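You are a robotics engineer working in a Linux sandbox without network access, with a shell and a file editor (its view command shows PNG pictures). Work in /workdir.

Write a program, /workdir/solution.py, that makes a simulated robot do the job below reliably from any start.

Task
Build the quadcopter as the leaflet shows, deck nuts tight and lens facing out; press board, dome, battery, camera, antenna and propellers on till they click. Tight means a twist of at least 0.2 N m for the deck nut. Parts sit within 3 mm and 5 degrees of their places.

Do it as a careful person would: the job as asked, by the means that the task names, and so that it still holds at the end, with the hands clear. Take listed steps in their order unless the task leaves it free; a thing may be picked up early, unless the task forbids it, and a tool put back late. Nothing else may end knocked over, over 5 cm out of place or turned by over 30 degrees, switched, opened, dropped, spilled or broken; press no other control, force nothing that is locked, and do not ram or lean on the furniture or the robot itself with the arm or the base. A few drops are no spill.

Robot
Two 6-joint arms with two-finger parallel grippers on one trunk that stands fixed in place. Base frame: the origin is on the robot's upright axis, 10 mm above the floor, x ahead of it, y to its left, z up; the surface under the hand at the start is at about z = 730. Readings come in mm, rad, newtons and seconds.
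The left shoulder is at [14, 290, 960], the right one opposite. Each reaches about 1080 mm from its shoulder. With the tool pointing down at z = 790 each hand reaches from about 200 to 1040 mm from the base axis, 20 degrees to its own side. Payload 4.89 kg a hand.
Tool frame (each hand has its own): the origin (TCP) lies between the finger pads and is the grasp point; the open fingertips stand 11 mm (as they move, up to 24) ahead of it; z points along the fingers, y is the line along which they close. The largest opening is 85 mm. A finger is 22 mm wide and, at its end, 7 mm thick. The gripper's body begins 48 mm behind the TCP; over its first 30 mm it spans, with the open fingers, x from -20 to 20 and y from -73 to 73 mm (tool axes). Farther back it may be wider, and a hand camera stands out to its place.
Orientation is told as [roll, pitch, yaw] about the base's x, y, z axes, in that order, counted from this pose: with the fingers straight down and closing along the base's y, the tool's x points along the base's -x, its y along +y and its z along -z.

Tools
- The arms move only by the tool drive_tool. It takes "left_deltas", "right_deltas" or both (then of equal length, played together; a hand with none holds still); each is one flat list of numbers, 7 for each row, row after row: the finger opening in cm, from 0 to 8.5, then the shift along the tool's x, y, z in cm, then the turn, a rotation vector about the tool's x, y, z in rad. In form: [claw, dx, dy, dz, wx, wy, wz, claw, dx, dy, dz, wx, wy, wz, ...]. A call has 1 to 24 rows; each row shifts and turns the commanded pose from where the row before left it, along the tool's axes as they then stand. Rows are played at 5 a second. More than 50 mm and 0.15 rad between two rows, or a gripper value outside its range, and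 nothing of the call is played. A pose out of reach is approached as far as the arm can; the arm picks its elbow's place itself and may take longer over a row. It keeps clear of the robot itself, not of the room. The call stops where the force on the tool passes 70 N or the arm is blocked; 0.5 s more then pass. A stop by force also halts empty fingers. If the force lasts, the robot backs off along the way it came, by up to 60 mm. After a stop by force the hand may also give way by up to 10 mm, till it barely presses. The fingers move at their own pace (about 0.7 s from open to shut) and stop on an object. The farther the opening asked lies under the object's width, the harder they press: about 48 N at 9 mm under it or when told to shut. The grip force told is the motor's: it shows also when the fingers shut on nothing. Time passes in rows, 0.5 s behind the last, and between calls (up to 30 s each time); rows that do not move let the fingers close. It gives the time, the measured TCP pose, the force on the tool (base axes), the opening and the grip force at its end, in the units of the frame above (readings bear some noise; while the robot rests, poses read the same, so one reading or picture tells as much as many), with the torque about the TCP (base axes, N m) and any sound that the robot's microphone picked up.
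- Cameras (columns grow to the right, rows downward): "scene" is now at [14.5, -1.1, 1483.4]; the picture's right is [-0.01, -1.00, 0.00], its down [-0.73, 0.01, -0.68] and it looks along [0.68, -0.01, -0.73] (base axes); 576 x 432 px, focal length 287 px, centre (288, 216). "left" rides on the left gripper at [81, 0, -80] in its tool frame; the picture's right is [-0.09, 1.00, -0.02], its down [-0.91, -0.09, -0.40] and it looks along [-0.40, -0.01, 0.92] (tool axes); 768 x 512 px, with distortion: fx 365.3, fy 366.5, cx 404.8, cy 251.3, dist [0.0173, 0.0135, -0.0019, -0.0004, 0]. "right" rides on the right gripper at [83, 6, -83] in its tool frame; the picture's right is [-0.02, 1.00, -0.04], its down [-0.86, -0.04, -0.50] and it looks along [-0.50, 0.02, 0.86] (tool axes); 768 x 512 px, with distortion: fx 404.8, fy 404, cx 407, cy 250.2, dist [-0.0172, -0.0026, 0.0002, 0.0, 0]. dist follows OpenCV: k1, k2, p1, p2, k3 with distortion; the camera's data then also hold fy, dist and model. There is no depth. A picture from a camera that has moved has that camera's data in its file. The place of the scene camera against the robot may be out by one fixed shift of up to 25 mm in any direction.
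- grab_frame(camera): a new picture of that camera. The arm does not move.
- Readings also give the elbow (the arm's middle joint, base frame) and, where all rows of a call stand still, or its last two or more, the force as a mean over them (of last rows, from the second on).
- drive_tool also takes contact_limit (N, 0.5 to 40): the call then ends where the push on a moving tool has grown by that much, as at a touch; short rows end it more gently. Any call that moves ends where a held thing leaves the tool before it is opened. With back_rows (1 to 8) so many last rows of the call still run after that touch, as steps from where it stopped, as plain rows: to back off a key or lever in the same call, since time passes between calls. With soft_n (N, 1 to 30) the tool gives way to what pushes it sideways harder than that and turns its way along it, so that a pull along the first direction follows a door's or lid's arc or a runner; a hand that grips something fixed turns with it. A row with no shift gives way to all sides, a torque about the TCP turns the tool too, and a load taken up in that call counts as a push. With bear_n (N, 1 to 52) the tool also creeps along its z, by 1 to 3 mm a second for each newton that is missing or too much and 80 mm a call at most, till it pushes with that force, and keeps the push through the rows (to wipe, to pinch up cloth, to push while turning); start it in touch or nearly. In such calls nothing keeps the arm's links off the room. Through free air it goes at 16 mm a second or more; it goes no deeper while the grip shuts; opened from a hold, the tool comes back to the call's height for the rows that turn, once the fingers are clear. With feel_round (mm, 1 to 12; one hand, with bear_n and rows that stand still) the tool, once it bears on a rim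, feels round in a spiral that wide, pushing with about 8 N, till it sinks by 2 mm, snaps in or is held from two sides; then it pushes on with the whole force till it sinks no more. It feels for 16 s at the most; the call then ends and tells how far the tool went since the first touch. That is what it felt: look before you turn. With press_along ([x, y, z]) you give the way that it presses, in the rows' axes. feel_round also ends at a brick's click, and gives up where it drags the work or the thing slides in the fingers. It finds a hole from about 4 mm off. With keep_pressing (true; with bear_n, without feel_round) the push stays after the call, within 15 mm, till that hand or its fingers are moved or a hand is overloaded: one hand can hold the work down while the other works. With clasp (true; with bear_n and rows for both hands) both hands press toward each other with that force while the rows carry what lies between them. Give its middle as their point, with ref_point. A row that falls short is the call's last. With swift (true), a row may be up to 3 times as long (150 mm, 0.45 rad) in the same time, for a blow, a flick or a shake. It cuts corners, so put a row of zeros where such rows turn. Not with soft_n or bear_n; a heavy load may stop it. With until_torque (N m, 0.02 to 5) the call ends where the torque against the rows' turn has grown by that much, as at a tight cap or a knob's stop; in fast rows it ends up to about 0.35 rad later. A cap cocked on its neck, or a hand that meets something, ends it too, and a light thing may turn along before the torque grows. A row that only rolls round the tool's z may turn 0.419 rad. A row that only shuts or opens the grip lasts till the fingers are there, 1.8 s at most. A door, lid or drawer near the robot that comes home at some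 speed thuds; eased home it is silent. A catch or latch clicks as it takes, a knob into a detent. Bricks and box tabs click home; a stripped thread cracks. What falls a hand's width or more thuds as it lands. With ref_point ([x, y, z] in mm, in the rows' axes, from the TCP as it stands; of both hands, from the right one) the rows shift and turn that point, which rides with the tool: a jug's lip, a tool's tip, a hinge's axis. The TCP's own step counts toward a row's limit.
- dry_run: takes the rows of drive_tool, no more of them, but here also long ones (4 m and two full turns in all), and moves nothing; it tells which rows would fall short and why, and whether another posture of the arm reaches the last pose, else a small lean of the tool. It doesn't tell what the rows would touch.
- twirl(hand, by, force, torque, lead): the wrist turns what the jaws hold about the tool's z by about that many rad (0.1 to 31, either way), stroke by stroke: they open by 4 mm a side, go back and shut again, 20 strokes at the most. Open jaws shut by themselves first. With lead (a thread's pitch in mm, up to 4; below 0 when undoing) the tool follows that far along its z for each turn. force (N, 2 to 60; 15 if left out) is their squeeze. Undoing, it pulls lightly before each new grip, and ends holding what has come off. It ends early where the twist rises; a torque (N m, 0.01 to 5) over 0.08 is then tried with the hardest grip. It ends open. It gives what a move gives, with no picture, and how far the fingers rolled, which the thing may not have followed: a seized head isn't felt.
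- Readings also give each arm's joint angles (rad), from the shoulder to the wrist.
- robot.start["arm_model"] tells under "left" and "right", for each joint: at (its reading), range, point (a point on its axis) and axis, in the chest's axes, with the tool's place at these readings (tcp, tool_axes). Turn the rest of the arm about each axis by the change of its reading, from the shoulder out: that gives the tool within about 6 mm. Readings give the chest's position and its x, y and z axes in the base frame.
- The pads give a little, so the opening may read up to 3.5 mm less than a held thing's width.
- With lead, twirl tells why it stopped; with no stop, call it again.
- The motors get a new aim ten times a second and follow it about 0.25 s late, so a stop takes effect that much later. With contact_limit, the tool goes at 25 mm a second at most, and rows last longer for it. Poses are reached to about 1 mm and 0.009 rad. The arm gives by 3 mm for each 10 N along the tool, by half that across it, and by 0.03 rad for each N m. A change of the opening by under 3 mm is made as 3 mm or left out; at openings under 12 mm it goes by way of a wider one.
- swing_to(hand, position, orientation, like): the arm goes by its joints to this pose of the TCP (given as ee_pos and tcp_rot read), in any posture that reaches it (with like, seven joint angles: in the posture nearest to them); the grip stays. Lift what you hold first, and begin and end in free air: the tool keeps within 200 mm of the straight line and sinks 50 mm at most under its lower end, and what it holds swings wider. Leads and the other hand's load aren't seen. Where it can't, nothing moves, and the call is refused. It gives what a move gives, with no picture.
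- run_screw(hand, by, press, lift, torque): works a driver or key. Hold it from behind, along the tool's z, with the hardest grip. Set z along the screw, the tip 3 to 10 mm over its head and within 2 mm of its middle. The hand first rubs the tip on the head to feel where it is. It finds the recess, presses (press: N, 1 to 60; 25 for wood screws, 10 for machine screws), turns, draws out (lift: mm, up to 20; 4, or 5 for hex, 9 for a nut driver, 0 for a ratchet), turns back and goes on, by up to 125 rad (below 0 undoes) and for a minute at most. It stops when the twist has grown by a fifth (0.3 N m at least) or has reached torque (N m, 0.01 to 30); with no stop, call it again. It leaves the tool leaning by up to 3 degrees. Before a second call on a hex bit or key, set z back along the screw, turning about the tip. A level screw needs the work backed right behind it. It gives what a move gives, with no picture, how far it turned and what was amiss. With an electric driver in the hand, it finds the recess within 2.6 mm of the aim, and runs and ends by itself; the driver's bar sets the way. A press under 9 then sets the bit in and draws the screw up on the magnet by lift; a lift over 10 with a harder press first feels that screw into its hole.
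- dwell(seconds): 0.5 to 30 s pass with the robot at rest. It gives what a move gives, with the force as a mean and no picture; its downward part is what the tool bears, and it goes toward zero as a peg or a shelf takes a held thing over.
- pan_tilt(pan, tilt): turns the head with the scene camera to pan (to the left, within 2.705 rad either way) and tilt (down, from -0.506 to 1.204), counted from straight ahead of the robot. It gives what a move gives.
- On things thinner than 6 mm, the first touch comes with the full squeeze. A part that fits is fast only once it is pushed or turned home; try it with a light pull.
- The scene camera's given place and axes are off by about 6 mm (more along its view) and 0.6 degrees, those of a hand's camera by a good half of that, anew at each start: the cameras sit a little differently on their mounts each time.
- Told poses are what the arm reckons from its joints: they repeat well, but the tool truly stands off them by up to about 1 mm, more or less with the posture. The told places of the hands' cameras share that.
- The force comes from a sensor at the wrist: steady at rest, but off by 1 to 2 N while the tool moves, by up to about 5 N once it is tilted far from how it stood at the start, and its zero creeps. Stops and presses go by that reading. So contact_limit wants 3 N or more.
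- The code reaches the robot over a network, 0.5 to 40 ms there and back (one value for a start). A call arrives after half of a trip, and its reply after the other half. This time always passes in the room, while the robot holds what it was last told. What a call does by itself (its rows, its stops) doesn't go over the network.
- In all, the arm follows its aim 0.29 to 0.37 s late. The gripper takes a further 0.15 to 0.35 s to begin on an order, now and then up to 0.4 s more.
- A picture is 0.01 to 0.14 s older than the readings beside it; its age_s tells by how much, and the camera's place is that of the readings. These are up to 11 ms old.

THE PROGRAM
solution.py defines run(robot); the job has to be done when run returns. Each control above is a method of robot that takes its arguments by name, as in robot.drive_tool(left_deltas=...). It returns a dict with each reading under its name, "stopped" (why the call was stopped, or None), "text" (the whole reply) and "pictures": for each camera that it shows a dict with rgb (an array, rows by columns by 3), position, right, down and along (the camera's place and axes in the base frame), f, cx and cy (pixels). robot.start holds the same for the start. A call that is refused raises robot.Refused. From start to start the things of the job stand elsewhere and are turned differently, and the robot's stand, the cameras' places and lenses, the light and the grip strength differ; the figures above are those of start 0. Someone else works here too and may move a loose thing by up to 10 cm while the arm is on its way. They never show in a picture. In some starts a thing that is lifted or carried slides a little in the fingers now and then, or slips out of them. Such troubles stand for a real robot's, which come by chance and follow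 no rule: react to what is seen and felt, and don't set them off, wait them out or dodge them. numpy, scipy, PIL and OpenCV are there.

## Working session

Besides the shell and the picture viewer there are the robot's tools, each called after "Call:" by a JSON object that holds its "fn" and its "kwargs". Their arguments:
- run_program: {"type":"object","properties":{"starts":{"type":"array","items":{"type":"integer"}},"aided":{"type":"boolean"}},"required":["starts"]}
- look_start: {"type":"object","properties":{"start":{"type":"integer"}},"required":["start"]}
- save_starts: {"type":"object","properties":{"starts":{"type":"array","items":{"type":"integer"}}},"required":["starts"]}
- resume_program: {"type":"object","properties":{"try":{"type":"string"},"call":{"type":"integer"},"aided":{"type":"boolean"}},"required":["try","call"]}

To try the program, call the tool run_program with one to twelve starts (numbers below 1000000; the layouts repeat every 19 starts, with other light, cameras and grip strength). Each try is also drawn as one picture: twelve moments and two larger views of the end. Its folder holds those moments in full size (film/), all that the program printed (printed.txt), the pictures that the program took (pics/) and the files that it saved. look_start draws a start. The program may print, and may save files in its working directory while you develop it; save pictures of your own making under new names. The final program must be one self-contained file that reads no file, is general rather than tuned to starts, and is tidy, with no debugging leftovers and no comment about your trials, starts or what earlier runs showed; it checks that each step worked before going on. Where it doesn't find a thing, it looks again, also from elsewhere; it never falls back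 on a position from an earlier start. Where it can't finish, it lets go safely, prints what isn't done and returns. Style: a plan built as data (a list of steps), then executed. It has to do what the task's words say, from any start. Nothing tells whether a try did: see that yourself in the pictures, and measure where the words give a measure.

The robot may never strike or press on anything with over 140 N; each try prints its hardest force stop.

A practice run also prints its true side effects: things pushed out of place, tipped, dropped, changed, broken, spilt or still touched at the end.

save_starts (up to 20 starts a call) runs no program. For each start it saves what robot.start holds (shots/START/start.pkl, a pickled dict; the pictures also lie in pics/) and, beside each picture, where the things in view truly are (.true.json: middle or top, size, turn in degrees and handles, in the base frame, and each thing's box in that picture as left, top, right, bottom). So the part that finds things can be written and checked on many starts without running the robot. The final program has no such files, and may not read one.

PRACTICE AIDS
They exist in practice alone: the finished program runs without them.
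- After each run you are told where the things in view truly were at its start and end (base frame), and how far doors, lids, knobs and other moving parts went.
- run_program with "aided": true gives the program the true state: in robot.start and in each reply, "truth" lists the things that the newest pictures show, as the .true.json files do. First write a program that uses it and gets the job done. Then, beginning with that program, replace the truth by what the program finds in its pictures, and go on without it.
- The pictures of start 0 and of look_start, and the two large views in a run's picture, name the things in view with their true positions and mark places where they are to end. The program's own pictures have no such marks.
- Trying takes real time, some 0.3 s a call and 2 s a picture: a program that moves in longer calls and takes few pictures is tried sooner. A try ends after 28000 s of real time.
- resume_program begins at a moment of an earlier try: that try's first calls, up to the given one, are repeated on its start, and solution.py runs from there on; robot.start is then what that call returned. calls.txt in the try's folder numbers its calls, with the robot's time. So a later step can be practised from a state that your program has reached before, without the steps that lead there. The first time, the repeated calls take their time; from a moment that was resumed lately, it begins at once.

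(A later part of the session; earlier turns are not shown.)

```bash
cd /workdir && cat src/e_find.py src/f_hand.py
```

```text
# ----------------------------------------------------------------------------
# Finding the frame in uncalibrated pictures, and calibrating a camera on it
# ----------------------------------------------------------------------------


def levelled(pose, z=None):
    return shift(*pose[:2, 3], pose[2, 3] if z is None else z) @ turn(z=heading(pose))


@cache
def sized_frame(scale):
    return Shape(*frame_solids(), scale)


def size_up(view, pose, span, swing):
    """The frame's edge score, scale and pose as they appear in one picture."""
    def fit(scale, near, *search):
        place = align([view], sized_frame(scale), near, *search)
        return edge_score([view], sized_frame(scale), place), scale, place

    _, scale, pose = best(fit(scale, pose, span, 2.5, swing) for scale in np.arange(84, 110, 3) / 100)
    _, scale, pose = best(fit(round(scale + step / 100, 2), pose, 3, 0.75, 0.03) for step in range(-3, 4))
    pose = refine([view], [(sized_frame(scale), pose)], (3, 3, 3, 0.01, 0.01, 0.05))
    return edge_score([view], sized_frame(scale), pose), scale, pose


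def best(fits):
    return max(fits, key=lambda fit: fit[0], default=None)


def in_sight(views, shape, pose, share=0.9):
    """The views that show most of a body, the nearest first."""
    points = apply(pose, shape.points[::1 + len(shape.points) // 60])
    return sorted((view for view in views if view.sees(points).mean() >= share), key=lambda view: norm(view.eye - points.mean(0)))


def spot_frame(views, z):
    """The frame's rough pose, or None: it is a long grey thing with bare mat around it."""
    sheets = [Sheet(view, z) for view in views]
    seen = np.maximum(sum(sheet.seen for sheet in sheets), 1).astype(np.float32)
    bare = [morph(sheet.bare, cv2.MORPH_OPEN, 14) for sheet in sheets]
    grey = sum(sheet.seen & ~free & (sheet.saturation < 0.25) for sheet, free in zip(sheets, bare)) / seen
    bare = sum(bare) / seen
    offsets = GRID[:131, :131] - GRID[65, 65]
    angles, likeness = np.arange(18) * np.pi / 18, []
    for angle in angles:
        along, across = np.moveaxis(np.abs(offsets @ turn(z=angle)[:2, :2]), 2, 0)
        outside = np.maximum(along - 90, across - 33)
        zones = (grey, outside < 0), (bare, (outside > 10) & (outside < 30))
        likeness.append(sum(cv2.filter2D(layer, -1, zone / zone.sum()) for layer, zone in zones))
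    likeness = np.array(likeness)
    for _ in range(5):
        k, row, column = np.unravel_index(likeness.argmax(), likeness.shape)
        likeness[:, norm(GRID - GRID[row, column]) < 30] = 0
        middle = shift(*GRID[row, column], z) @ turn(z=angles[k])
        found = best(size_up(view, middle @ turn(z=angle) @ shift(11), 28, 0.2)
                     for view in in_sight(views, sized_frame(1.0), middle, 0.75)[:3] for angle in (0, np.pi))
        dbg("frame fit", found and found[0])  #DBG
        if found and found[0] > 0.3:
            return levelled(found[2])
    return None


def calibrate(views, pose):
    """From one camera's pictures of the frame: the correction of the camera's told pose, the frame's pose,
    the kit's scale and the worst picture's edge score."""
    _, scales, placed = zip(*(size_up(view, pose, 25, 0.06) for view in views))
    shapes = [sized_frame(scale) for scale in scales]
    spread = np.array([4, 4, 4, 0.01, 0.01, 0.01, 20, 20, 20, 0.0005, 0.0005, 0.2, 0.1])
    guess = np.zeros(13)
    for reach, slack in ((2, 20), (4, 1.5), (3, 1), (2, 0.6), (2, 0.6), (1.5, 0.5)):
        matches = [Match.find(view, shape, place, reach) for view, shape, place in zip(views, shapes, placed)]
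        if not all(matches):
            return np.eye(4), pose, 1.0, 0.0

        def misses(trial):
            moved, correction = pose @ nudge(trial[6:12]), nudge(trial)
            return np.concatenate([match.misses(apply(moved, match.points * (1 + trial[12]) / scale), match.view.told @ correction)
                                   for match, scale in zip(matches, scales)])

        guess = gauss_newton(misses, 0.3 * np.concatenate([match.weights for match in matches]), guess, spread, slack)
        scale, place = 1 + guess[12], pose @ nudge(guess[6:12])
        scales, shapes, placed = zip(*[(scale, Shape(*frame_solids(), scale), place)] * len(views))
        for view in views:
            view.pose = view.told @ nudge(guess)
    return nudge(guess), place, scale, min(edge_score([view], shapes[0], place) for view in views)


# ----------------------------------------------------------------------------
# What lies where
# ----------------------------------------------------------------------------

CLUTTER_HEIGHT, BOX_HEIGHT, WALL_HEIGHT = 42.0, 60.0, 280.0
WALL_SLOPE = 0.2  # the leaflet stands recede with height
SURE, FAIR = 0.8, 0.55  # edge scores, as shares of a kind's usual one
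RESTING = (8, 8, 0.001, 1e-5, 1e-5, 0.2)  # how far a pose may be off its guess
LEANING = (8, 8, 2, 0.05, 0.05, 0.2)
UP = np.array([0.0, 0.0, 1.0])


@dataclass(eq=False)
class Part:
    kind: Kind
    shape: Shape
    pose: np.ndarray
    rests: bool = True  # on the bare table, so that its height and tilt are known
    score: float = 1.0

    @property
    def middle(self):
        return apply(self.pose, self.shape.middle)

    def body(self, swell=0.5):
        return self.shape, self.pose, swell


class Table:
    """The mat, the things on it that are not of the kit, and the kit's parts."""

    def __init__(self, z, scale):
        self.z, self.scale = z, scale
        self.shapes = {kind: Shape(*kind.solids, scale) for kind in (FRAME, *LOOSE)}
        self.parts = []
        self.mat = np.zeros(GRID.shape[:2], bool)
        self.wall = self.clutter = self.boxes = distances(self.mat)

    def rested(self, kind, pose):
        """The pose, raised or lowered till the part touches the table."""
        return shift(z=self.z - apply(pose, self.shapes[kind].corners)[:, 2].min()) @ pose

    def around(self, place, *but):
        return [part for part in self.parts if part not in but and norm(part.middle[:2] - place[:2]) < 130 + part.shape.radius]

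    def covered(self, sheet, margin, parts=None):
        """The cells that parts, by default all known ones, hide in a picture."""
        layer, eye = np.zeros(self.mat.shape, np.uint8), sheet.view.eye
        for part in self.parts if parts is None else parts:
            for solid in part.shape.solids:
                corners = apply(part.pose, solid)
                behind = eye + (corners - eye) * (eye[2] - self.z) / np.maximum(eye[2] - corners[:, 2:], 10)
                paint(layer, np.vstack([corners, behind]) if margin else behind)
        return morph(layer, cv2.MORPH_DILATE, margin)

    def outline(self, sheets):
        """Find the mat's extent, and the wall of leaflet stands behind it."""
        seen = sum(sheet.seen for sheet in sheets)
        bare = morph(sum(sheet.bare for sheet in sheets) > 0.5 * seen, cv2.MORPH_CLOSE, 4)
        free = morph(bare | (sum(self.covered(sheet, 14) & sheet.seen for sheet in sheets) > 0.4 * seen), cv2.MORPH_OPEN, 20)
        behind = ~np.maximum.accumulate(free[::-1], axis=0)[::-1] & (GRID[..., 0] > 760)
        self.mat = paint(np.zeros(self.mat.shape, np.uint8), GRID[morph(bare, cv2.MORPH_OPEN, 20)]) > 0
        self.wall = distances(morph(behind & (self.mat[GRID[:, 0, 0] > 760].any(0) | (seen == 0)), cv2.MORPH_CLOSE, 50))

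    def chart(self, sheets):
        """Mark what is neither bare mat nor a known part."""
        bare = sum(sheet.bare for sheet in sheets)
        unknown = [sheet.marked & ~self.covered(sheet, 8) for sheet in sheets]
        purple = sum(sheet.tinted(*PURPLE) & marked for sheet, marked in zip(sheets, unknown))
        self.clutter = distances(morph(morph((sum(unknown) > bare) & self.mat, cv2.MORPH_OPEN, 4), cv2.MORPH_CLOSE, 6))
        self.boxes = distances(morph(purple > bare, cv2.MORPH_OPEN, 16))

    def room(self, points):
        """How far each point stays from the things that are not of the kit."""
        height, places = points[:, 2] - self.z, np.clip(cells(points), 0, np.array(self.mat.shape[::-1]) - 1)
        wall = np.maximum(sample(self.wall, places) + WALL_SLOPE * height, height - WALL_HEIGHT)
        things = [np.maximum(sample(layer, places), height - top) for layer, top in ((self.clutter, CLUTTER_HEIGHT), (self.boxes, BOX_HEIGHT))]
        return np.min([wall / 3, *things], axis=0)

    def seeds(self, kind, sheet):
        """Places in a picture where an unknown thing has about the colour and size of this kind."""
        _, height, area, _ = kind.patch
        if kind.tint:
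            mask = morph(morph(sheet.tinted(*kind.tint), cv2.MORPH_CLOSE, 6) & ~self.covered(sheet, 2), cv2.MORPH_OPEN, 2)
        else:
            mask = sheet.seen & self.mat & ~morph(sheet.bare, cv2.MORPH_OPEN, 10) & ~self.covered(sheet, 4)
            mask = morph(mask & ~morph(sheet.saturation > 0.2, cv2.MORPH_DILATE, 2), cv2.MORPH_OPEN, 0.2 * area ** 0.5)
        places = [sheet.place(patch, height) for patch in patches(mask, 0.3 * area, 2.6 * area)]
        near = (morph(self.mat, cv2.MORPH_DILATE, 6) & (self.wall > -60)).astype(np.float32)
        return [place for place in places if sample(near, cells(place)[None])[0] > 0.5]

    def guesses(self, kind, place, rests):
        """Poses in which the kind's patch lies at a place, each with the range of turns that it stands for."""
        for rest in rests:
            folds = kind.folds if abs(rest[2, 2]) > 0.9 else 1
            count = max(1, 12 // folds) if folds else 1
            for k in range(count):
                pose = shift(*place) @ turn(z=k * np.pi / 6) @ rest @ shift(-self.scale * kind.patch[0], 0, -self.scale * kind.patch[1])
                yield self.rested(kind, pose), np.pi / 12 * (folds > 0)

    def settle(self, part, views):
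        """The part with its pose refined; if it lies about as it would on the bare table, it is taken to lie just so."""
        others = [other.body() for other in self.around(part.middle)]
        pose, rests = part.pose, False
        if part.kind.leans:
            pose = refine(views, [(part.shape, pose)], LEANING, others=others)
        lean = min((np.cross(pose[:3, :3] @ rest[2, :3], UP) for rest in part.kind.rests), key=norm)
        resting = self.rested(part.kind, about(pivot_of(part.shape, pose), [0, 0, 0, *lean]) @ pose)
        if not part.kind.leans or norm(apply(resting, part.shape.corners) - apply(pose, part.shape.corners)).max() < 2.5:
            pose, rests = refine(views, [(part.shape, resting)], RESTING, others=others), True
        return replace(part, pose=pose, rests=rests, score=edge_score(views, part.shape, pose, others) / part.kind.crisp)

    def follow(self, part, views, span=5.0, swing=0.06):
        """Update a part's pose from new pictures. False if they do not show it near where it was."""
        self.parts.remove(part)
        others = [other.body() for other in self.around(part.middle)]
        pose = align(views, part.shape, part.pose, span, 1 + span / 50, swing, others)
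        found = self.settle(replace(part, pose=pose), views)
        self.parts.append(part)
        dbg("follow", part.kind.name, found.score, P6(inverse(part.pose) @ found.pose), found.rests)  #DBG
        if found.score > FAIR:
            part.pose, part.rests = found.pose, found.rests
        return found.score > FAIR

    def likeness(self, part, sheets):
        """The part's score, lessened where its outline lacks its colour or lies over bare mat."""
        outlines = [self.covered(sheet, 0, [part]) & sheet.seen for sheet in sheets]
        size = max(1, sum(outline.sum() for outline in outlines))
        bare = sum((morph(sheet.bare, cv2.MORPH_OPEN, 14) & outline).sum() for sheet, outline in zip(sheets, outlines))
        tints = [sheet.tinted(*part.kind.tint) if part.kind.tint else sheet.saturation < 0.2 for sheet in sheets]
        tinted = sum((tint & outline).sum() for tint, outline in zip(tints, outlines))
        share = max(1, tinted) / size / part.kind.patch[3]
        return float(part.score * min(1.0, 2.2 * share, 2.2 / share) - 2 * max(0.0, bare / size - 0.15))

    def identify(self, kind, place, sheets):
        """The part of this kind that fits the pictures best near a place."""
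        shape = self.shapes[kind]
        around = np.vstack([ring(share * shape.radius, self.z + 10, place, 8) for share in (0.3, 0.9, 1.5)])
        sheets = sorted(sheets, key=lambda sheet: norm(sheet.view.eye - around[0]) * (4 - 3 * sheet.view.sees(around).mean()))[:3]
        views = [sheet.view for sheet in sheets]
        poses = [align(views[:2], shape, pose, 12, 2, swing) for pose, swing in self.guesses(kind, place, kind.rests + kind.leans)]
        poses = sorted(poses, key=lambda pose: -edge_score(views, shape, pose))[:3]
        fits = [self.settle(Part(kind, shape, align(views, shape, pose, 2, 0.7, 0.04)), views) for pose in poses]
        return max((replace(part, score=self.likeness(part, sheets)) for part in fits), key=lambda part: part.score)

    def spot(self, wanted, sheets):
        """Add parts of the wanted kinds (one entry for each part) that the pictures show: sure fits first, then fair ones."""
        wanted, fair = list(wanted), []

        def admit(part):
            if part.kind in wanted and all(norm(part.middle - other.middle) > 14 for other in self.parts):
                wanted.remove(part.kind)
                self.parts.append(part)

        for kind in dict.fromkeys(wanted):
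            seeds = [place for sheet in sheets for place in self.seeds(kind, sheet)]
            for _ in range(12):
                if not seeds or kind not in wanted:
                    break
                near = max((norm(seeds - place) < 9 for place in seeds), key=np.sum)
                part = self.identify(kind, np.array(seeds)[near].mean(0), sheets)
                CANDS.append(part)  #DBG
                seeds = list(np.array(seeds)[~near])
                if part.score > SURE:
                    admit(part)
                elif part.score > FAIR:
                    fair.append(part)
        for part in sorted(fair, key=lambda part: -part.score):
            admit(part)


# ----------------------------------------------------------------------------
# The hands
# ----------------------------------------------------------------------------

DOWN = np.diag([-1.0, 1.0, -1.0, 1.0])
WIDE = 85.0
GIVE = np.array([0.17, 0.17, 0.38])  # mm per newton, along the tool's axes


class Setback(Exception):
    """Something did not go as planned; the step is tried afresh."""


def fingertip(opening):
    """How far the fingertips stand ahead of the TCP."""
    return float(np.interp(opening, [0, 20, 30, 40, 50, 60, 70, 85], [23.6, 23.6, 23.1, 22.1, 20.7, 18.7, 16.1, 10.8]))


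@cache
def gripper(opening):
    tip, half = fingertip(opening), opening / 2
    solids = [lathe([(38, -280), (38, -90)], sides=12), np.vstack([oblong(16, 42, -90), oblong(16, 42, -70), oblong(16, 22, -48)])]
    for sign in SIGNS:
        solids.append(block(11, 3.3, tip - 38, tip, (0, sign * (half + 3.3))))
        solids.append(block(9, 3.2, tip - 42, tip - 6.5, (0, sign * (half + 9.8))))
        link = [(half, tip - 38), (half + 13, tip - 39), (half + 29, tip - 44), (half + 31, tip - 55),
                (62 + 0.2 * half, -62 - 0.6 * half), (8, -70)]
        solids.append(np.array([(x, sign * y, z) for x in (-18, 18) for y, z in link]))
    return Shape(solids, pitch=4)


class Chain:
    """An arm's kinematics."""

    def __init__(self, model, chest):
        self.used = np.flatnonzero(norm(np.array(model["axis"])) > 0.5)
        self.at, self.limits = np.array(model["at"])[self.used], np.array(model["range"])[self.used]
        self.points = apply(chest, np.array(model["point"])[self.used])
        self.axes = unit(np.array(model["axis"])[self.used] @ chest[:3, :3].T)
        self.tool = chest @ shift(*model["tcp"]) @ turn(*rotvec(np.array(model["tool_axes"]).T))

    def forward(self, joints):
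        motion, points, axes = np.eye(4), [], []
        for point, axis, angle in zip(self.points, self.axes, joints - self.at):
            points.append(apply(motion, point))
            axes.append(motion[:3, :3] @ axis)
            step = turn(*axis * angle)
            step[:3, 3] = point - step[:3, :3] @ point
            motion = motion @ step
        return motion @ self.tool, np.array(points), np.array(axes)

    def solve(self, pose):
        """Joint angles for a tool pose in the posture that the arm works in, or None if that is out of easy reach."""
        joints = self.at.copy()
        for _ in range(30):
            tool, points, axes = self.forward(joints)
            error = np.r_[(pose[:3, 3] - tool[:3, 3]) / 400, np.cross(tool[:3, 2], pose[:3, 2])]
            if norm(error) < 1e-3:
                break
            rates = np.c_[np.cross(axes, tool[:3, 3] - points) / 400, axes].T
            step = rates.T @ np.linalg.solve(rates @ rates.T + 1e-3 * np.eye(6), error)
            joints += step * min(1.0, 0.5 / np.abs(step).max())
        else:
            return None
        joints[-1] = wrap(joints[-1] + heading(inverse(tool) @ pose) * np.sign(axes[-1] @ tool[:3, 2]))
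        inside = ((joints > self.limits[:, 0] + 0.1) & (joints < self.limits[:, 1] - 0.1)).all()
        return joints if inside and np.sin(joints[2]) > 0.3 and np.sin(joints[4]) > 0.4 else None


class Hand:
    """One arm with its gripper and camera."""

    def __init__(self, robot, side, sign):
        self.robot, self.side, self.sign, self.reply = robot, side, sign, robot.start
        self.chain = Chain(robot.start["arm_model"][side], shift(*robot.start["chest position"]))
        self.parking = shift(330, sign * 560, 1020) @ DOWN
        self.aim = self.pose
        self.opening = WIDE
        self.correction = np.eye(4)
        self.mounts = [inverse(self.pose) @ View(robot.start["pictures"][side]).told]
        self.heard = ""
        self.held = None  # a part, with its pose in the tool's axes
        self.held_width = 0.0
        self.steadying = False  # it holds the frame down for the other hand

    def reading(self, name):
        return np.array(self.reply[f"{self.side}_{name}"], float)

    @property
    def pose(self):
        angles = Rotation.from_euler("xyz", self.reading("tcp_rot")).as_rotvec()
        return shift(*self.reading("ee_pos")) @ turn(*angles) @ DOWN

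    @property
    def width(self):
        return float(self.reading("grip_width"))

    @property
    def wrist(self):
        """The last joint's angle, counted about the tool's z."""
        return self.reading("joint angles")[-1] * np.sign(self.chain.axes[-1] @ self.chain.tool[:3, 2])

    @property
    def force(self):
        return self.reading("ft_force")

    @property
    def twist(self):
        return self.reading("torque")[2]

    @property
    def mount(self):
        """The camera's told pose in the tool's axes."""
        mean = np.mean(self.mounts[:12], axis=0)
        return shift(*mean[:3, 3]) @ turn(*rotvec(mean))

    def outline(self, opening):
        """Points on the gripper and its camera, in the tool's axes."""
        return np.vstack([gripper(round(opening)).points, apply(self.mount, block(22, 22, -35, 3))])

    def take(self, reply):
        self.reply = reply
        self.heard += f" {reply.get('heard', '')}"
        dbg_reply(self, reply)  #DBG
        return reply["stopped"]

    def drive(self, poses, opening=None, rest=0, **options):
        """Play tool poses, one for each row, and some rows of rest. Gives the reason if the move was stopped."""
        if opening is not None:
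            self.opening = float(np.clip(opening, 0, WIDE))
        poses = list(poses) or [self.aim]
        poses += poses[-1:] * rest
        stopped = None
        for chunk in np.array_split(poses, -(-len(poses) // 24)):
            rows = []
            for pose in chunk:
                step = inverse(self.aim) @ pose
                rows += [self.opening / 10, *step[:3, 3] / 10, *rotvec(step)]
                self.aim = pose
            stopped = self.take(self.robot.drive_tool(**{f"{self.side}_deltas": [float(x) for x in rows]}, **options))
            if stopped:
                break
        if stopped or "bear_n" in options or "soft_n" in options:
            self.resync()
        elif norm(self.force) < 2.5:
            miss = inverse(self.aim) @ self.pose
            self.aim = self.aim @ nudge(np.r_[miss[:3, 3] * (norm(miss[:3, 3]) > 1.1), rotvec(miss) * (norm(rotvec(miss)) > 0.01)])
        if self.held and (self.width < 0.5 * self.held_width or "left the tool" in (stopped or "")):
            part, self.held = self.held, None
            raise Setback(f"the {part.kind.name} has slipped out of the fingers")
        return stopped

    def resync(self):
        """Take the commanded pose from the readings, allowing for how far the arm gives."""
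        push = -self.pose[:3, :3].T @ self.force
        self.aim = self.pose @ shift(*GIVE * push * (norm(push) > 4))

    def line(self, pose, speed=200.0, **options):
        """Move straight to a tool pose, at a speed in mm a second."""
        start = self.aim
        spin = rotvec(inverse(start) @ pose)
        way = pose[:3, 3] - start[:3, 3]
        rows = int(max(1, np.ceil(max(norm(way) * 5 / speed, norm(spin) / 0.14))))
        return self.drive([shift(*way * t) @ start @ turn(*spin * t) for t in np.arange(1, rows + 1) / rows], **options)

    def feel(self, pose, speed=25.0):
        """Move straight to a tool pose but stop at a touch. Gives how far short that has left the tool."""
        for _ in range(2):
            if self.line(pose, speed, rest=1, contact_limit=4):
                return apart(self.pose, pose)[0]
            if apart(self.aim, pose)[0] < 1:
                break
        return 0.0

    def rise(self, height, speed=60.0):
        return self.line(shift(z=height) @ self.aim, speed)

    def roll(self, wrist, rate=0.4, **options):
        """Turn about the tool's z, by so many rad a row, till the wrist stands as told."""
        angle = wrist - self.wrist
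        return self.drive([self.aim @ turn(z=t) for t in np.linspace(0, angle, 2 + int(abs(angle) / rate))[1:]], **options)

    def bearing(self, force):
        """Options for bearing down. The push leans toward the shoulder, since the arm gives outward under it."""
        inward = unit((self.chain.points[0] - self.aim[:3, 3]) * [1, 1, 0])
        return {"bear_n": force, "press_along": [float(x) for x in unit(0.13 * inward - UP) @ self.aim[:3, :3]]}

    def bear(self, force, rows=4, **options):
        self.drive([], rest=rows, **self.bearing(force), **options)

    def ease(self):
        """End a push."""
        self.line(self.pose, rest=1)

    def grip(self, opening):
        self.drive([], opening, rest=3)

    def route(self, pose, height, bow):
        """Tool poses that go up to a height, across with the joints' own turn and a bow toward the robot, and to a pose."""
        goal = self.chain.solve(pose)
        if goal is None:
            raise Setback("a pose is out of reach")
        now = self.reading("joint angles")[self.chain.used]
        first, last = (shift(z=max(0.0, height - end[2, 3])) @ end for end in (self.aim, pose))
        misses = [rotvec(inverse(self.chain.forward(joints)[0]) @ end) for joints, end in ((now, first), (goal, last))]
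        fine = [shift(z=z) @ self.aim for z in np.arange(0, first[2, 3] - self.aim[2, 3], 3.0)]
        for angle in np.linspace(0, np.pi, int(3 + max(apart(first, last)[0] / 3 + bow, np.abs(goal - now).sum() / 0.015))):
            t = (1 - np.cos(angle)) / 2
            between = self.chain.forward(now + t * (goal - now))[0] @ turn(*(1 - t) * misses[0] + t * misses[1])
            between[:3, 3] = (1 - t) * first[:3, 3] + t * last[:3, 3] - [bow * np.sin(angle), 0, 0]
            fine.append(between)
        fine += [shift(z=z) @ pose for z in np.arange(0, last[2, 3] - pose[2, 3], 3.0)[::-1]]
        rows = [self.aim]
        for here, ahead in zip(fine, fine[1:]):
            distance, angle = apart(rows[-1], ahead)
            if distance > 45 or angle > 0.145 or abs(ahead[2, 3] - rows[-1][2, 3]) > 25:
                rows.append(here)
        return rows[1:] + [pose]

    def look(self):
        view = View(self.robot.grab_frame(camera=self.side)["pictures"][self.side], self.correction)
        self.mounts.append(inverse(self.pose) @ view.told)
        view.tool = view.told @ inverse(self.mount)
        view.blockers = [(gripper(round(self.width)), view.tool, 1.0)]
        dbg_view(self, view)  #DBG
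        return view
```

```bash
cd /workdir && cat src/g_handle.py
```

```text
# ----------------------------------------------------------------------------
# Looking about, and moving parts about the table
# ----------------------------------------------------------------------------

TABLE_Z = 735.0  # only a first guess
CARRY = 72.0  # the hand and its load travel this high above the table
STATIONS = ((480, 500), (690, 420), (690, 150), (680, -120), (480, -60), (480, 220))  # survey places, y to the hand's own side
SURVEY_Z = 1030.0
SIGHT = np.array([-np.sin(0.28), 0.0, np.cos(0.28)])  # where a hand's camera sees best, in the tool's axes
MARGIN = 9.0  # the fingers open this much wider than the part


@dataclass
class Way:
    """How a hand takes a part, where it puts it, and which parts are in its way."""
    cost: float
    hand: Hand
    part: Part
    grip: np.ndarray
    width: float
    goal: np.ndarray
    blockers: list


class Handler:
    """Both hands, and what they know of the table."""

    def __init__(self, robot):
        self.hands = [Hand(robot, "right", -1), Hand(robot, "left", 1)]
        self.table = Table(TABLE_Z, 1.0)
        self.frame = None  # the frame with all that is fitted to it, as one part
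        self.loose = [kind for kind in LOOSE for _ in range(kind.count)]
        self.site = np.zeros_like(self.table.mat)  # the cells to keep clear for building
        self.snags = []  # tool poses at which a grasp has failed

    # Moving

    def travel(self, hand, pose, opening=None):
        """Go to a tool pose by a route over everything on the table, with the other hand out of the way."""
        for other in self.hands:
            if other is not hand and not other.steadying and pose is not hand.parking and apart(other.pose, other.parking)[0] > 20:
                self.travel(other, other.parking)
        points = self.bulk(hand)
        height = max(self.over(hand, end)[2, 3] for end in (hand.aim, pose))

        def room(poses):
            return min(self.table.room(apply(tool, points[::5])).min() for tool in poses)

        wanted = min(10.0, room([shift(z=max(0.0, height - end[2, 3])) @ end for end in (hand.aim, pose)]) - 1)
        for lift, bow in ((0, 0), (0, 60), (0, 140), (WALL_HEIGHT - CARRY + 20, 0)):
            route = hand.route(pose, height + lift, bow)
            if room([pose] * (len(route) < 2) + [tool for tool in route if tool[2, 3] > height - 1] or [pose]) >= wanted:
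                break
        stopped = hand.drive(route, opening, rest=1)
        if stopped or apart(hand.pose, pose)[0] > 5:
            raise Setback(f"the {hand.side} hand did not get where it was sent ({stopped or 'it fell short'})")

    def bulk(self, hand):
        """Points on a hand and its load, in the tool's axes."""
        load = [apply(hand.held.pose, hand.held.shape.corners)] if hand.held else []
        return np.vstack([hand.outline(hand.width), oblong(11, 12, fingertip(0)), *load])

    def over(self, hand, pose):
        """The tool pose at travelling height above a pose."""
        return shift(z=self.table.z + CARRY - apply(pose, self.bulk(hand))[:, 2].min()) @ pose

    def viewpoint(self, hand, target, yaw, pitch):
        """A free tool pose within reach from which the hand's camera sees a point from close by, or None."""
        pose = turn(z=yaw) @ DOWN @ turn(y=pitch)
        pose[:3, 3] = target - pose[:3, :3] @ (hand.mount[:3, 3] + 220 * SIGHT)
        pose[2, 3] = max(pose[2, 3], self.over(hand, pose)[2, 3] + 10)
        for _ in range(14):
            if hand.chain.solve(pose) is None:
                pose = shift(*15 * unit(np.array([600, hand.sign * 300]) - pose[:2, 3]), 10) @ pose
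            elif self.table.room(apply(pose, hand.outline(WIDE))).min() < 20:
                pose = shift(-12, 0, 10) @ pose
            else:
                return pose
        return None

    # Looking

    def look_from(self, hand, poses):
        views = []
        for pose in poses:
            if pose is not None:
                self.travel(hand, pose, WIDE)
                views.append(hand.look())
        return views

    def look_over(self, hand, offset=(0, 0)):
        """Pictures of the hand's half of the table."""
        return self.look_from(hand, [shift(x + offset[0], hand.sign * (y + offset[1]), SURVEY_Z) @ DOWN for x, y in STATIONS])

    def get_bearings(self):
        """Find the frame, and on it the cameras' true places, the kit's size and the table's height; then find the rest."""
        surveys = [self.look_over(hand) for hand in self.hands]
        views = sum(surveys, [])
        rough = spot_frame(views, TABLE_Z)
        if rough is None:
            raise Setback("the frame is not to be seen")
        self.table.outline([Sheet(view, TABLE_Z) for view in views])
        fits = []
        for hand, survey in zip(self.hands[::-1], surveys[::-1]):
            angles = (-1.5, 0), (-0.7, -0.4), (0, 0.25), (0.7, -0.4), (1.5, 0)
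            close = self.look_from(hand, [self.viewpoint(hand, apply(rough, (-11, 0, 14)), *pair) for pair in angles])
            hand.correction, pose, scale, score = calibrate(in_sight(close + survey, sized_frame(1.0), rough), rough)
            dbg("calibrated", hand.side, P6(hand.correction), P6(pose), scale, score)  #DBG
            if score < 0.25:
                raise Setback("the pictures of the frame do not agree")
            fits.append((pose[2, 3], scale))
            for view in survey:
                view.pose = view.told @ hand.correction
        self.table = Table(*np.mean(fits, axis=0))
        self.frame = Part(FRAME, self.table.shapes[FRAME], levelled(pose, self.table.z))
        self.take_stock(views)

    def take_stock(self, views):
        """Find the loose parts and the other things in pictures of the whole table."""
        sheets = [Sheet(view, self.table.z) for view in views]
        self.table.parts = [self.frame]
        self.table.outline(sheets)
        self.table.spot(self.loose, sheets)
        self.table.outline(sheets)
        self.table.chart(sheets)
        dbg_table(self)  #DBG

    def survey(self):
        """Look the whole table over again."""
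        views = [view for hand in self.hands for view in self.look_over(hand)]
        near = in_sight(views, self.frame.shape, self.frame.pose, 0.6)[:3]
        if not (self.table.follow(self.frame, near) or self.table.follow(self.frame, near, 120, np.pi)):
            raise Setback("the frame is not to be seen")
        self.take_stock(views)

    def parts_of(self, kind):
        for _ in range(2):
            parts = [part for part in self.table.parts if part.kind is kind]
            if parts:
                return parts
            self.survey()
        raise Setback(f"no {kind.name} is to be seen")

    # Choosing a hand and a grip

    def grips(self, listed):
        """Tool poses in a part's axes, each with its width."""
        scale = self.table.scale
        return [(shift(x * scale, 0, z * scale + fingertip(width * scale)) @ turn(z=np.radians(angle + flip)) @ DOWN, width * scale)
                for x, z, width, angle in listed for flip in (0, 180)]

    def side_grips(self, part, lean):
        """Grips for a part on its side, with the tool leaning from the vertical toward the part's top."""
        pinch = apply(part.pose, self.table.scale * np.array([0, 0, 24]))
        toward = turn(z=np.arctan2(part.pose[1, 2], part.pose[0, 2]))
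        tip = shift(*pinch[:2], self.table.z + 1.2) @ toward @ turn(y=lean) @ shift(-11 * (lean > 0), 0, fingertip(0))
        return [(inverse(part.pose) @ tip @ turn(z=flip) @ DOWN, 12.6 * self.table.scale) for flip in (0, np.pi)]

    def strain(self, hand, pose, opening, part):
        """How awkward it is to hold a part with the tool at a pose, and which other parts the hand would touch there."""
        joints, points = hand.chain.solve(pose), apply(pose, hand.outline(opening))
        if joints is None or hand.chain.solve(shift(z=CARRY + 20) @ pose) is None or points[:, 2].min() < self.table.z + 0.2:
            return np.inf, []
        wrist = np.vstack([joint + lathe([(45, -55), (60, 0)], sides=8) for joint in hand.chain.forward(joints)[1][3:5]])
        if wrist[:, 2].min() < self.table.z + CARRY:
            return np.inf, []
        cost, blockers = 0.02 * joints[-1] ** 2 + 2 * max(0.0, 1 - self.table.room(np.vstack([points, wrist])).min() / 12) ** 2, []
        points = points[points[:, 2] < self.table.z + CARRY]
        for other in self.table.around(pose[:3, 3], part):
            gap, beside = (other.shape.distance(apply(inverse(other.pose), points + lift * UP)).min(initial=99) for lift in (0, 4))
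            cost += max(0, 1 - beside / 5) ** 2
            if gap < (0.3 if other is self.frame else 1.5):
                blockers.append(other)
        return cost + 10 * len(blockers) + 100 * (self.frame in blockers), blockers

    def ways(self, part, grips, goals):
        """The ways to bring a part to one of the goal poses."""
        known = {}

        def strain(hand, pose, width):
            key = hand, tuple(pose.round(3).flat)
            if key not in known:
                known[key] = self.strain(hand, pose, width + MARGIN, part)
            return known[key]

        for hand, (grip, width) in itertools.product(self.hands, grips):
            first, blockers = strain(hand, part.pose @ grip, width)
            first += 0.3 * (apart(hand.pose, hand.parking)[0] < 20)
            first += sum(3 * (distance < 8 and angle < 0.4) for distance, angle in (apart(snag, part.pose @ grip) for snag in self.snags))
            for goal in goals if first < np.inf else ():
                second, more = strain(hand, goal @ grip, width)
                if second < np.inf:
                    yield Way(first + second, hand, part, grip, width, goal, blockers + more)

    def free_spots(self, part, place):
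        """Places off the site where there is room to put a part down, from the handiest one on."""
        taken = (self.site | ~self.table.mat | (self.table.clutter < 8) | (self.table.wall < 50)).astype(np.uint8)
        for other in self.table.parts:
            if other is not part or not part.rests:
                paint(taken, apply(other.pose, other.shape.corners))
        lack = np.maximum(0, part.shape.radius + 28 - distances(taken > 0))
        cost = norm(GRID - place[:2]) + 0.7 * norm(GRID - [580, np.clip(place[1], -300, 300)]) + 15 * lack + 1e4 * (lack > 18)
        for _ in range(8):
            spot = GRID.reshape(-1, 2)[cost.argmin()]
            if cost.min() < 1e4:
                yield spot
            cost[norm(GRID - spot) < 60] = np.inf

    def poses_at(self, kind, spot, rest):
        middle = apply(rest, self.table.shapes[kind].middle)
        return [self.table.rested(kind, shift(*spot) @ turn(z=k * np.pi / 4) @ shift(*-middle) @ rest) for k in range(8)]

    # Taking and putting down

    def pick(self, way):
        """Take a part, and see how it sits in the hand."""
        hand, part = way.hand, way.part
        dbg("pick", part.kind.name, hand.side, way.cost, P6(part.pose), "grip", P6(way.grip @ DOWN))  #DBG
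        self.travel(hand, self.over(hand, part.pose @ way.grip), way.width + MARGIN)
        views = []
        for standoff in (apply(part.pose, part.shape.corners)[:, 2].max() - self.table.z + 4, 0):
            views.append(hand.look())
            if not self.table.follow(part, views):
                raise Setback(f"the {part.kind.name} is not where it was")
            if hand.feel(shift(z=min(standoff, 36)) @ part.pose @ way.grip) > 2.2:
                self.snags.append(part.pose @ way.grip)
                raise Setback(f"the fingers met something on their way to the {part.kind.name}")
        hand.grip(0)
        view = hand.look()
        if abs(hand.width + 1.3 - way.width) > 2.8 or not self.table.follow(part, [view], 2):
            self.snags.append(part.pose @ way.grip)
            hand.grip(way.width + MARGIN)
            raise Setback(f"the {part.kind.name} is not well between the fingers")
        self.table.parts.remove(part)
        hand.held, hand.held_width = replace(part, pose=inverse(view.tool) @ part.pose), hand.width
        dbg("in hand", P6(way.grip @ hand.held.pose))  #DBG
        hand.rise(20)

    def regard(self, hand):
        """Take a picture and update from it how the part sits in the hand; give the view, with that part as a blocker."""
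        view, part = hand.look(), hand.held
        pose, pads = view.tool @ part.pose, view.tool @ turn(x=np.pi / 2)
        found = refine([view], [(part.shape, pose)], (1, 0.001, 1, 1e-5, 1e-5, 1e-5), axes=pads)
        score = edge_score([view], part.shape, found) / part.kind.crisp
        dbg("regard", score, P6(inverse(view.tool) @ found @ inverse(part.pose)))  #DBG
        if score < FAIR or apart(pose, found)[0] > 0.5:
            slid = align([view], part.shape, pose, 8, 0.8, 0.25, axes=pads)
            slid = refine([view], [(part.shape, slid)], (1, 2, 0.3, 0.002, 0.002, 0.1), axes=pads, prior=pose)
            dbg("slid?", edge_score([view], part.shape, slid) / part.kind.crisp, P6(inverse(view.tool) @ slid @ inverse(part.pose)))  #DBG
            score, found = best([(score, found), (edge_score([view], part.shape, slid) / part.kind.crisp - 0.03, slid)])
            dbg("SLID", score, P6(inverse(view.tool) @ found @ inverse(part.pose)))  #DBG
        if score < FAIR:
            raise Setback(f"the {part.kind.name} has shifted in the fingers")
        part.pose = inverse(view.tool) @ found
        view.blockers.append((part.shape, found, 1.0))
        return view

    def let_go(self, hand):
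        """Open the fingers and draw them back; give the part as it then lies."""
        part, hand.held = replace(hand.held, pose=hand.pose @ hand.held.pose), None
        hand.grip(hand.held_width + MARGIN)
        hand.rise(40)
        return part

    def put_down(self, hand, goal):
        self.travel(hand, self.over(hand, goal @ inverse(hand.held.pose)))
        self.regard(hand)
        tool = goal @ inverse(hand.held.pose)
        if hand.feel(shift(z=4) @ tool) > 2 or hand.feel(shift(z=-4) @ tool, 8) > 7:
            raise Setback(f"something is in the way of the {hand.held.kind.name}")
        part = self.let_go(hand)
        self.table.parts.append(part)
        if part.kind is FRAME:
            self.frame = part
        if not self.table.follow(part, [hand.look()]):
            raise Setback(f"the {part.kind.name} has not stayed where it was put")
        return part

    def move(self, way, depth=0):
        """Carry out a way, or else clear the first part that is in it. True if the part has been moved."""
        for blocker in way.blockers:
            if blocker is not self.frame and depth < 3:
                self.set_aside(blocker, depth + 1)
                return False
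        self.pick(way)
        self.put_down(way.hand, way.goal)
        return True

    def way_aside(self, part, grips, rest, suits=lambda goal: True):
        """The best way to a free spot, or None."""
        ways = []
        for spot in self.free_spots(part, part.middle):
            ways += self.ways(part, grips, list(filter(suits, self.poses_at(part.kind, spot, rest))))
            if any(way.cost < 1.5 or way.blockers for way in ways):
                break
        return cheapest(ways)

    def set_aside(self, part, depth=0):
        """Put a part on a free spot. One on its side is stood up, or else laid where there is room to do that."""
        def leaning(lying):
            return [grip for lean in (0.8, 0.95, 0.65) for grip in self.side_grips(lying, lean)]

        def suits(goal):
            lying = replace(part, pose=goal)
            return any(self.strain(hand, goal @ grip, width + MARGIN, part)[0] < 0.5 for hand in self.hands for grip, width in leaning(lying))

        if tilt(part.pose) < 1:
            way = self.way_aside(part, self.grips(part.kind.grips + part.kind.spare), min(part.kind.rests, key=tilt))
        else:
            way = self.way_aside(part, leaning(part), min(part.kind.rests, key=tilt))
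            if way is None or way.cost > 1.5:
                way = self.way_aside(part, self.side_grips(part, 0), shift(*-part.pose[:3, 3]) @ part.pose, suits) or way
        if way is None:
            raise Setback(f"there is no way to move the {part.kind.name}")
        self.move(way, depth)

    def recover(self):
        """After a setback: put down what is held, get the hands clear and look the table over."""
        for hand in self.hands:
            hand.take(hand.robot.dwell(seconds=0.5))
            hand.resync()
            if not hand.held and hand.opening < hand.width - 2:
                hand.grip(hand.width + MARGIN)
            hand.rise(max(0.0, self.over(hand, hand.aim)[2, 3] - hand.aim[2, 3]))
            if hand.held:
                self.unload(hand)
        if self.frame:
            self.survey()

    def unload(self, hand):
        """Lower what the hand holds on to a free spot till it touches, and let go."""
        middle = apply(hand.pose, hand.held.middle)
        for spot in self.free_spots(hand.held, middle):
            pose = shift(*spot - middle[:2]) @ hand.pose
            if hand.chain.solve(pose) is not None and hand.chain.solve(shift(z=-CARRY) @ pose) is not None:
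                self.travel(hand, pose)
                break
        hand.feel(shift(z=-CARRY - 20) @ hand.aim, 15)
        self.let_go(hand)


def cheapest(ways):
    return min(ways, key=lambda way: way.cost, default=None)
```

```bash
cd /workdir && cat src/h_build.py src/i_plan.py
```

```text
# ----------------------------------------------------------------------------
# Building
# ----------------------------------------------------------------------------

SITE_REACH = 780.0  # how far the frame may be from either arm's upright axis
TIGHT = 0.2  # N m
STROKE = 2.8  # the wrist turns a nut from minus to plus this angle


@dataclass(frozen=True, eq=False)
class Seat:
    """Where a part goes on its host, which is another seat's part or else the frame."""
    kind: Kind
    pose: np.ndarray
    lead: float  # at this height above its seat the part meets its pegs or rim
    play: float  # at this height it is safely on them
    host: "Seat" = None
    counter: "Seat" = None  # pressing the part home would tip the frame, unless the other hand bears on this seat's part


def footprint(pose):
    """Convex outlines that cover the finished quadcopter and the fingers that work on it."""
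    return [apply(pose, oblong(118, 52, at=(-9, 0))), *(apply(pose @ turn(z=sign * np.pi / 4), oblong(145, 34)) for sign in SIGNS)]


def painted(outlines):
    layer = np.zeros(GRID.shape[:2], np.uint8)
    for outline in outlines:
        paint(layer, outline)
    return layer > 0


class Builder(Handler):
    """The steps of the plan."""

    def __init__(self, robot):
        super().__init__(robot)
        self.fitted = {}  # for each seat, its part's pose in the frame's axes
        self.fast = set()  # the seats whose parts have clicked or are tight

    def choose_site(self):
        """A pose for the frame with room round it, within reach of both hands and with few parts to be moved."""
        table, places = self.table, GRID[::5, ::5].reshape(-1, 2)
        places = places[(np.abs(places[:, 1]) < 300) & (places[:, 0] > 420) & (places[:, 0] < 800)]
        poses = [self.frame.pose] + [shift(*place, table.z) @ turn(z=heading(self.frame.pose) + angle)
                                     for angle in np.radians(np.arange(-90, 91, 15)) for place in places]
        origin = shift(600)
        points = apply(inverse(origin), np.dstack([GRID, GRID[..., :1] * 0])[::4, ::4][painted(footprint(origin))[::4, ::4]])
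        spots = cells(np.array([apply(pose, points) for pose in poses]))
        centres = np.array([pose[:2, 3] for pose in poses])
        cost = np.maximum(0, 6 - sample(table.clutter, spots).min(1)) + np.maximum(0, sample(distances(table.mat), spots).max(1) - 5)
        cost += 0.2 * np.maximum(0, 170 - sample(table.wall, cells(centres))) + 0.004 * norm(centres - [620, 0])
        cost += sum(np.maximum(0, norm(centres - hand.chain.points[0, :2]) - SITE_REACH) for hand in self.hands)
        cost += [0.7 * (distance > 0) + 0.004 * distance + 0.3 * angle for distance, angle in (apart(self.frame.pose, pose) for pose in poses)]
        for part in table.parts:
            if part is not self.frame:
                cost += sample(distances(painted([apply(part.pose, part.shape.corners)])), spots).min(1) < 6
        dbg("site", cost.min(), cost[0], P6(poses[cost.argmin()]), "frame", P6(self.frame.pose))  #DBG
        return poses[cost.argmin()]

    def clear_site(self, site):
        """Move the loose parts off a site. True if one of them leaned on something, which may be another part."""
        self.site = painted(footprint(site))
        for _ in range(20):
            parts = [part for part in self.table.parts
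                     if part is not self.frame and (painted([apply(part.pose, part.shape.corners)]) & self.site).any()]
            if not parts:
                return False
            self.set_aside(parts[0])
            if parts[0].kind is PLATE and not parts[0].rests:
                return True
        raise Setback("the site does not get clear")

    def set_out(self, _):
        """Make room, and put the frame where both hands can work on it."""
        site = self.choose_site()
        if self.clear_site(site):
            self.survey()
            site = self.choose_site()
            self.clear_site(site)
        for _ in range(4):
            distance, angle = apart(site, self.frame.pose)
            if distance < 4 and angle < 0.04:
                return
            way = cheapest(self.ways(self.frame, self.grips(FRAME.grips), [site]))
            if way is None:
                break
            self.move(way)
        raise Setback("the frame does not get to its site")

    def place_of(self, seat):
        """The pose that a seat's part is to have."""
        host = self.frame.pose @ self.fitted.get(seat.host, np.eye(4))
        return host @ shift(*(self.table.scale - 1) * seat.pose[:3, 3]) @ seat.pose

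    def bodies(self, *but):
        """The frame (seat None) and the fitted parts, but for some, as blockers."""
        return [(self.table.shapes[seat.kind if seat else FRAME], self.frame.pose @ pose, -0.1)
                for seat, pose in {None: np.eye(4), **self.fitted}.items() if seat not in but]

    def record(self, seat, pose):
        """Make a part one with the frame."""
        if seat not in self.fitted:
            self.loose.remove(seat.kind)
        self.fitted[seat] = inverse(self.frame.pose) @ pose
        members = [(FRAME, np.eye(4))] + [(seat.kind, pose) for seat, pose in self.fitted.items()]
        self.frame.shape = Shape(*([apply(pose, self.table.scale * corners) for kind, pose in members for corners in kind.solids[group]]
                                   for group in range(3)), pitch=2.5)

    def sight(self, view, seat):
        """Find the quadcopter in a picture and then, more exactly, the seat's host. Gives the pose for the seat's part."""
        if not (self.table.follow(self.frame, [view]) or self.table.follow(self.frame, [view], 20, 0.4)):
            raise Setback("the quadcopter is not where it was")
        host = self.frame.pose @ self.fitted.get(seat.host, np.eye(4))
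        shape = self.table.shapes[seat.host.kind if seat.host else FRAME]
        found = refine([view], [(shape, host)], RESTING, (5, 3, 2, 1.5) if seat.host else (2, 1.5), self.bodies(seat.host))
        dbg("host", P6(inverse(host) @ found), edge_score([view], shape, found, self.bodies(seat.host)))  #DBG
        place = found @ inverse(host) @ self.place_of(seat)
        if seat.host:
            self.fitted[seat.host] = inverse(self.frame.pose) @ found
        return place

    def fetch(self, seat):
        """Take a part for a seat, after setting it straight or clearing the way if need be."""
        folds = seat.kind.folds or 12
        for _ in range(8):
            goals = [self.place_of(seat) @ turn(z=2 * np.pi * k / folds) for k in range(folds)]
            parts = self.parts_of(seat.kind)
            ways = [way for part in parts if part.rests and tilt(part.pose) < 1 for way in self.ways(part, self.grips(part.kind.grips), goals)]
            for way in ways:
                way.cost += 0.004 * norm((way.goal @ way.grip @ way.hand.mount)[:2, 3] - self.frame.pose[:2, 3])
            way = cheapest(ways)
            if way is None or self.frame in way.blockers:
                self.set_aside(parts[0])
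            elif way.blockers:
                self.set_aside(way.blockers[0])
            else:
                self.pick(way)
                return way
        raise Setback(f"there is no way to bring the {seat.kind.name} to its seat")

    def home_in(self, hand, goal):
        """Bring the held part to a pose, as nearly as the arm's steps of a millimetre allow."""
        hand.line(goal @ inverse(hand.held.pose), 40, rest=1)
        for _ in range(3):
            miss = (goal - hand.pose @ hand.held.pose)[:2, 3]
            if np.abs(miss).max() < 0.6:
                break
            hand.line(shift(*miss.round()) @ hand.aim, rest=1)

    def enter(self, seat):
        """Fetch a part and lower it on to its pegs or into its rim. Gives the hand, which still holds it."""
        way = self.fetch(seat)
        hand, spin, lead = way.hand, inverse(self.place_of(seat)) @ way.goal, seat.lead * self.table.scale
        dbg_mark(self, "held", way)  #DBG
        self.travel(hand, self.over(hand, way.goal @ inverse(hand.held.pose)))
        goal = self.sight(self.regard(hand), seat) @ spin
        if hand.feel(shift(z=lead + 4) @ goal @ inverse(hand.held.pose)) > 2:
            raise Setback(f"something is in the way of the {seat.kind.name}")
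        hand.heard = ""

        def gap():
            dbg("GAP", seat.kind.name, np.array(offset[:2]), P6(inverse(goal) @ hand.pose @ hand.held.pose))  #DBG
            return 0.0 if "snap" in hand.heard else (hand.pose @ hand.held.pose - goal)[2, 3]

        for offset in [(0, 0), (0, 0), *ring(0.8, sides=4), *ring(1.4, sides=8)]:
            goal = self.sight(self.regard(hand), seat) @ spin
            self.home_in(hand, shift(*offset[:2], lead + 2) @ goal)
            hand.feel(shift(z=-lead - 4) @ hand.aim, 8)
            if gap() > seat.play:
                hand.bear(8)
            if gap() <= seat.play:
                return hand
            hand.line(shift(z=lead + 3 - gap()) @ hand.pose, 40, rest=1)
        raise Setback(f"the {seat.kind.name} does not go on to its seat")

    def inspect(self, view, seat, pose):
        """See where a part has come to sit on the quadcopter, and record that."""
        shape = self.table.shapes[seat.kind]
        spin = turn(z=heading(inverse(self.place_of(seat)) @ pose))
        self.record(seat, self.place_of(seat) @ spin)
        place = self.sight(view, seat) @ spin
        found = refine([view], [(shape, place)], (0.05, 0.05, 2, 0.003, 0.003, 0.05), (5, 3, 2, 1.5), self.bodies(seat))
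        score = edge_score([view], shape, found, self.bodies(seat)) / seat.kind.crisp
        dbg("INSPECT", seat.kind.name, score, P6(inverse(place) @ found), np.degrees(heading(spin)))  #DBG

    def lay(self, seat):
        """Put a part on its seat."""
        hand = self.enter(seat)
        if "snap" in hand.heard:
            self.fast.add(seat)
        hand.ease()
        part = self.let_go(hand)
        self.inspect(hand.look(), seat, part.pose)

    def approach(self, seat, height, opening):
        """Bring the handiest hand over a fitted part. Gives it, and its pose in the part's axes with the TCP at that height."""
        place = self.place_of(seat)

        def cost(option):
            distance, angle = apart(option[0].pose, place @ option[1])
            return self.strain(option[0], place @ shift(z=3) @ option[1], opening, None)[0] + 0.004 * distance + 0.2 * angle

        hand, grip = min(itertools.product(self.hands, [shift(z=height) @ turn(z=k * np.pi / 6) @ DOWN for k in range(12)]), key=cost)
        self.travel(hand, self.over(hand, place @ grip), opening)
        return hand, grip

    def crown(self, seat):
        """The TCP's height over a seat when the shut fingertips rest on its part."""
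        return self.table.shapes[seat.kind].corners[:, 2].max() + fingertip(0)

    def steady(self, seat):
        """Like approach, but with the other hand bearing on the seat's counter. Each hand keeps to its side, its camera outward."""
        def over(hand, target):
            tool = shift(*self.place_of(target)[:3, 3] + self.crown(target) * UP) @ turn(z=-hand.sign * np.pi / 2) @ DOWN
            self.travel(hand, self.over(hand, tool), 0)
            return inverse(self.place_of(target)) @ tool

        leftward = np.cross(self.place_of(seat)[:3, 3], self.place_of(seat.counter)[:3, 3])[2] > 0
        hand, helper = self.hands if leftward else self.hands[::-1]
        grip = over(helper, seat.counter)
        helper.feel(shift(z=-3) @ self.sight(helper.look(), seat.counter) @ grip, 15)
        helper.bear(12, keep_pressing=True)
        helper.steadying = True
        return hand, over(hand, seat)

    def press(self, seat):
        """Press a part home with the shut fingertips."""
        if seat in self.fast:
            return
        hand, grip = self.steady(seat) if seat.counter else self.approach(seat, self.crown(seat), 0)
        hand.grip(0)
        tool = (self.place_of(seat) if seat.counter else self.sight(hand.look(), seat)) @ grip
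        hand.heard = ""
        if hand.feel(shift(z=-2) @ tool, 15) > seat.lead + 2:
            raise Setback(f"the {seat.kind.name} stands too high to be pressed")
        dbg("TOUCH", P6(inverse(tool) @ hand.pose))  #DBG
        for force in (12, 22, 32, 42, 52):
            hand.bear(force, 5)
            dbg("PRESS", force, P6(inverse(tool) @ hand.pose), hand.force, hand.heard)  #DBG
            if "snap" in hand.heard:
                break
        for each in [hand] + [other for other in self.hands if other.steadying]:
            each.ease()
            each.rise(35)
            each.steadying = False
        self.travel(hand, hand.aim)
        self.inspect(hand.look(), seat, self.frame.pose @ self.fitted[seat])
        if "snap" not in hand.heard:
            dbg("NOSNAP")  #DBG
        self.fast.add(seat)

    def tighten(self, seat):
        """Run a nut down its stud stroke by stroke and make it tight, bearing on it so that the frame does not turn along."""
        width = 20 * self.table.scale
        hand, grip = self.approach(seat, 7.5 * self.table.scale + fingertip(width), width + MARGIN)
        seated, twists = False, [0.0]
        for _ in range(14):
            hand.roll(-STROKE)
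            hand.feel(shift(*(self.sight(hand.look(), seat) @ grip)[:3, 3]) @ turn(z=heading(hand.aim @ DOWN)) @ DOWN)
            zero = hand.twist
            hand.grip(0)
            if abs(hand.width + 1 - width) > 2.5:
                raise Setback("the deck nut is not between the fingers")
            zero = (zero + hand.twist) / 2
            hand.bear(12, 3)
            seated = seated or hand.roll(STROKE, bear_n=12, until_torque=0.12)
            while seated and hand.wrist < STROKE - 0.2 and twists[-1] < 1.6 * TIGHT:
                hand.roll(hand.wrist + 0.2, 0.1, rest=1, bear_n=16)
                twists.append(hand.twist - zero)
            dbg("STROKE", hand.pose[2, 3], hand.wrist, np.array(twists))  #DBG
            hand.ease()
            hand.grip(width + MARGIN)
            if max(twists) > 1.25 * TIGHT:
                break
        else:
            raise Setback("the deck nut does not get tight")
        hand.rise(40)
        self.inspect(hand.look(), seat, self.frame.pose @ self.fitted[seat])
        self.fast.add(seat)


# ----------------------------------------------------------------------------
# The plan
# ----------------------------------------------------------------------------

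TRIES = 6


@dataclass(frozen=True)
class Step:
    text: str
    action: callable
    seat: Seat = None


def make_plan():
    """The steps in the leaflet's order. The frame's x points to its camera bay."""
    motors = ((YELLOW_ARM, YELLOW_PROPELLER, 45), (RED_ARM, RED_PROPELLER, 135), (YELLOW_ARM, YELLOW_PROPELLER, -135), (RED_ARM, RED_PROPELLER, -45))
    arms = [Seat(kind, turn(z=np.radians(angle)) @ shift(HOLES_RADIUS, 0, FRAME_TOP), 7.5, 2.5) for kind, _, angle in motors]
    plate = Seat(PLATE, shift(z=ARM_TOP), 10.5, 2.5)
    nuts = [Seat(NUT, shift(sign * STUD_X, 0, DECK_TOP), 5.5, 7) for sign in SIGNS]
    camera = Seat(CAMERA, shift(CAMERA_X, 0, FRAME_TOP), 4.8, 3.3)
    clicking = [Seat(BOARD, shift(z=BOSS_TOP - ARM_TOP), 6, 4, plate), Seat(DOME, shift(z=DECK_TOP - ARM_TOP), 4.5, 3, plate),
                Seat(BATTERY, shift(BATTERY_X, 0, FRAME_TOP) @ turn(z=np.pi / 2), 4.8, 3.3), camera,
                Seat(ANTENNA, shift(ANTENNA_X, 0, FRAME_TOP) @ turn(z=np.pi / 2), 8, 5, counter=camera)]
    clicking += [Seat(kind, shift(MOTOR_RADIUS - HOLES_RADIUS, 0, MOTOR_TOP - FRAME_TOP), 7.8, 5, arm) for (_, kind, _), arm in zip(motors, arms)]
    plan = [Step("find the parts", lambda builder, _: builder.get_bearings()), Step("set out the frame", Builder.set_out)]
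    plan += [Step(f"lay a {seat.kind.name} on the frame", Builder.lay, seat) for seat in (*arms, plate)]
    for seat in nuts:
        plan += [Step("set a deck nut on its stud", Builder.lay, seat), Step("tighten that nut", Builder.tighten, seat)]
    for seat in clicking:
        plan += [Step(f"set the {seat.kind.name} on its seat", Builder.lay, seat), Step(f"press the {seat.kind.name} home", Builder.press, seat)]
    return plan


def carry_out(builder, step, refused):
    """Try a step, and after each setback put things in order and try again. True once it has worked."""
    for attempt in range(TRIES):
        try:
            if attempt:
                builder.recover()
            step.action(builder, step.seat)
            return True
        except (Setback, refused) as setback:
            print(f"{step.text}: {setback}")
            dbg("SETBACK", step.text, setback)  #DBG
            dbg_setback()  #DBG
    return False


def run(robot):
    builder, plan = Builder(robot), make_plan()
    for index, step in enumerate(plan):
        if dbg_step(builder, plan, index): continue  #DBG
        if not carry_out(builder, step, robot.Refused):
            print("Not done:", "; ".join(step.text for step in plan[index:]))
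            break
    for hand in builder.hands:
        builder.travel(hand, hand.parking)
```

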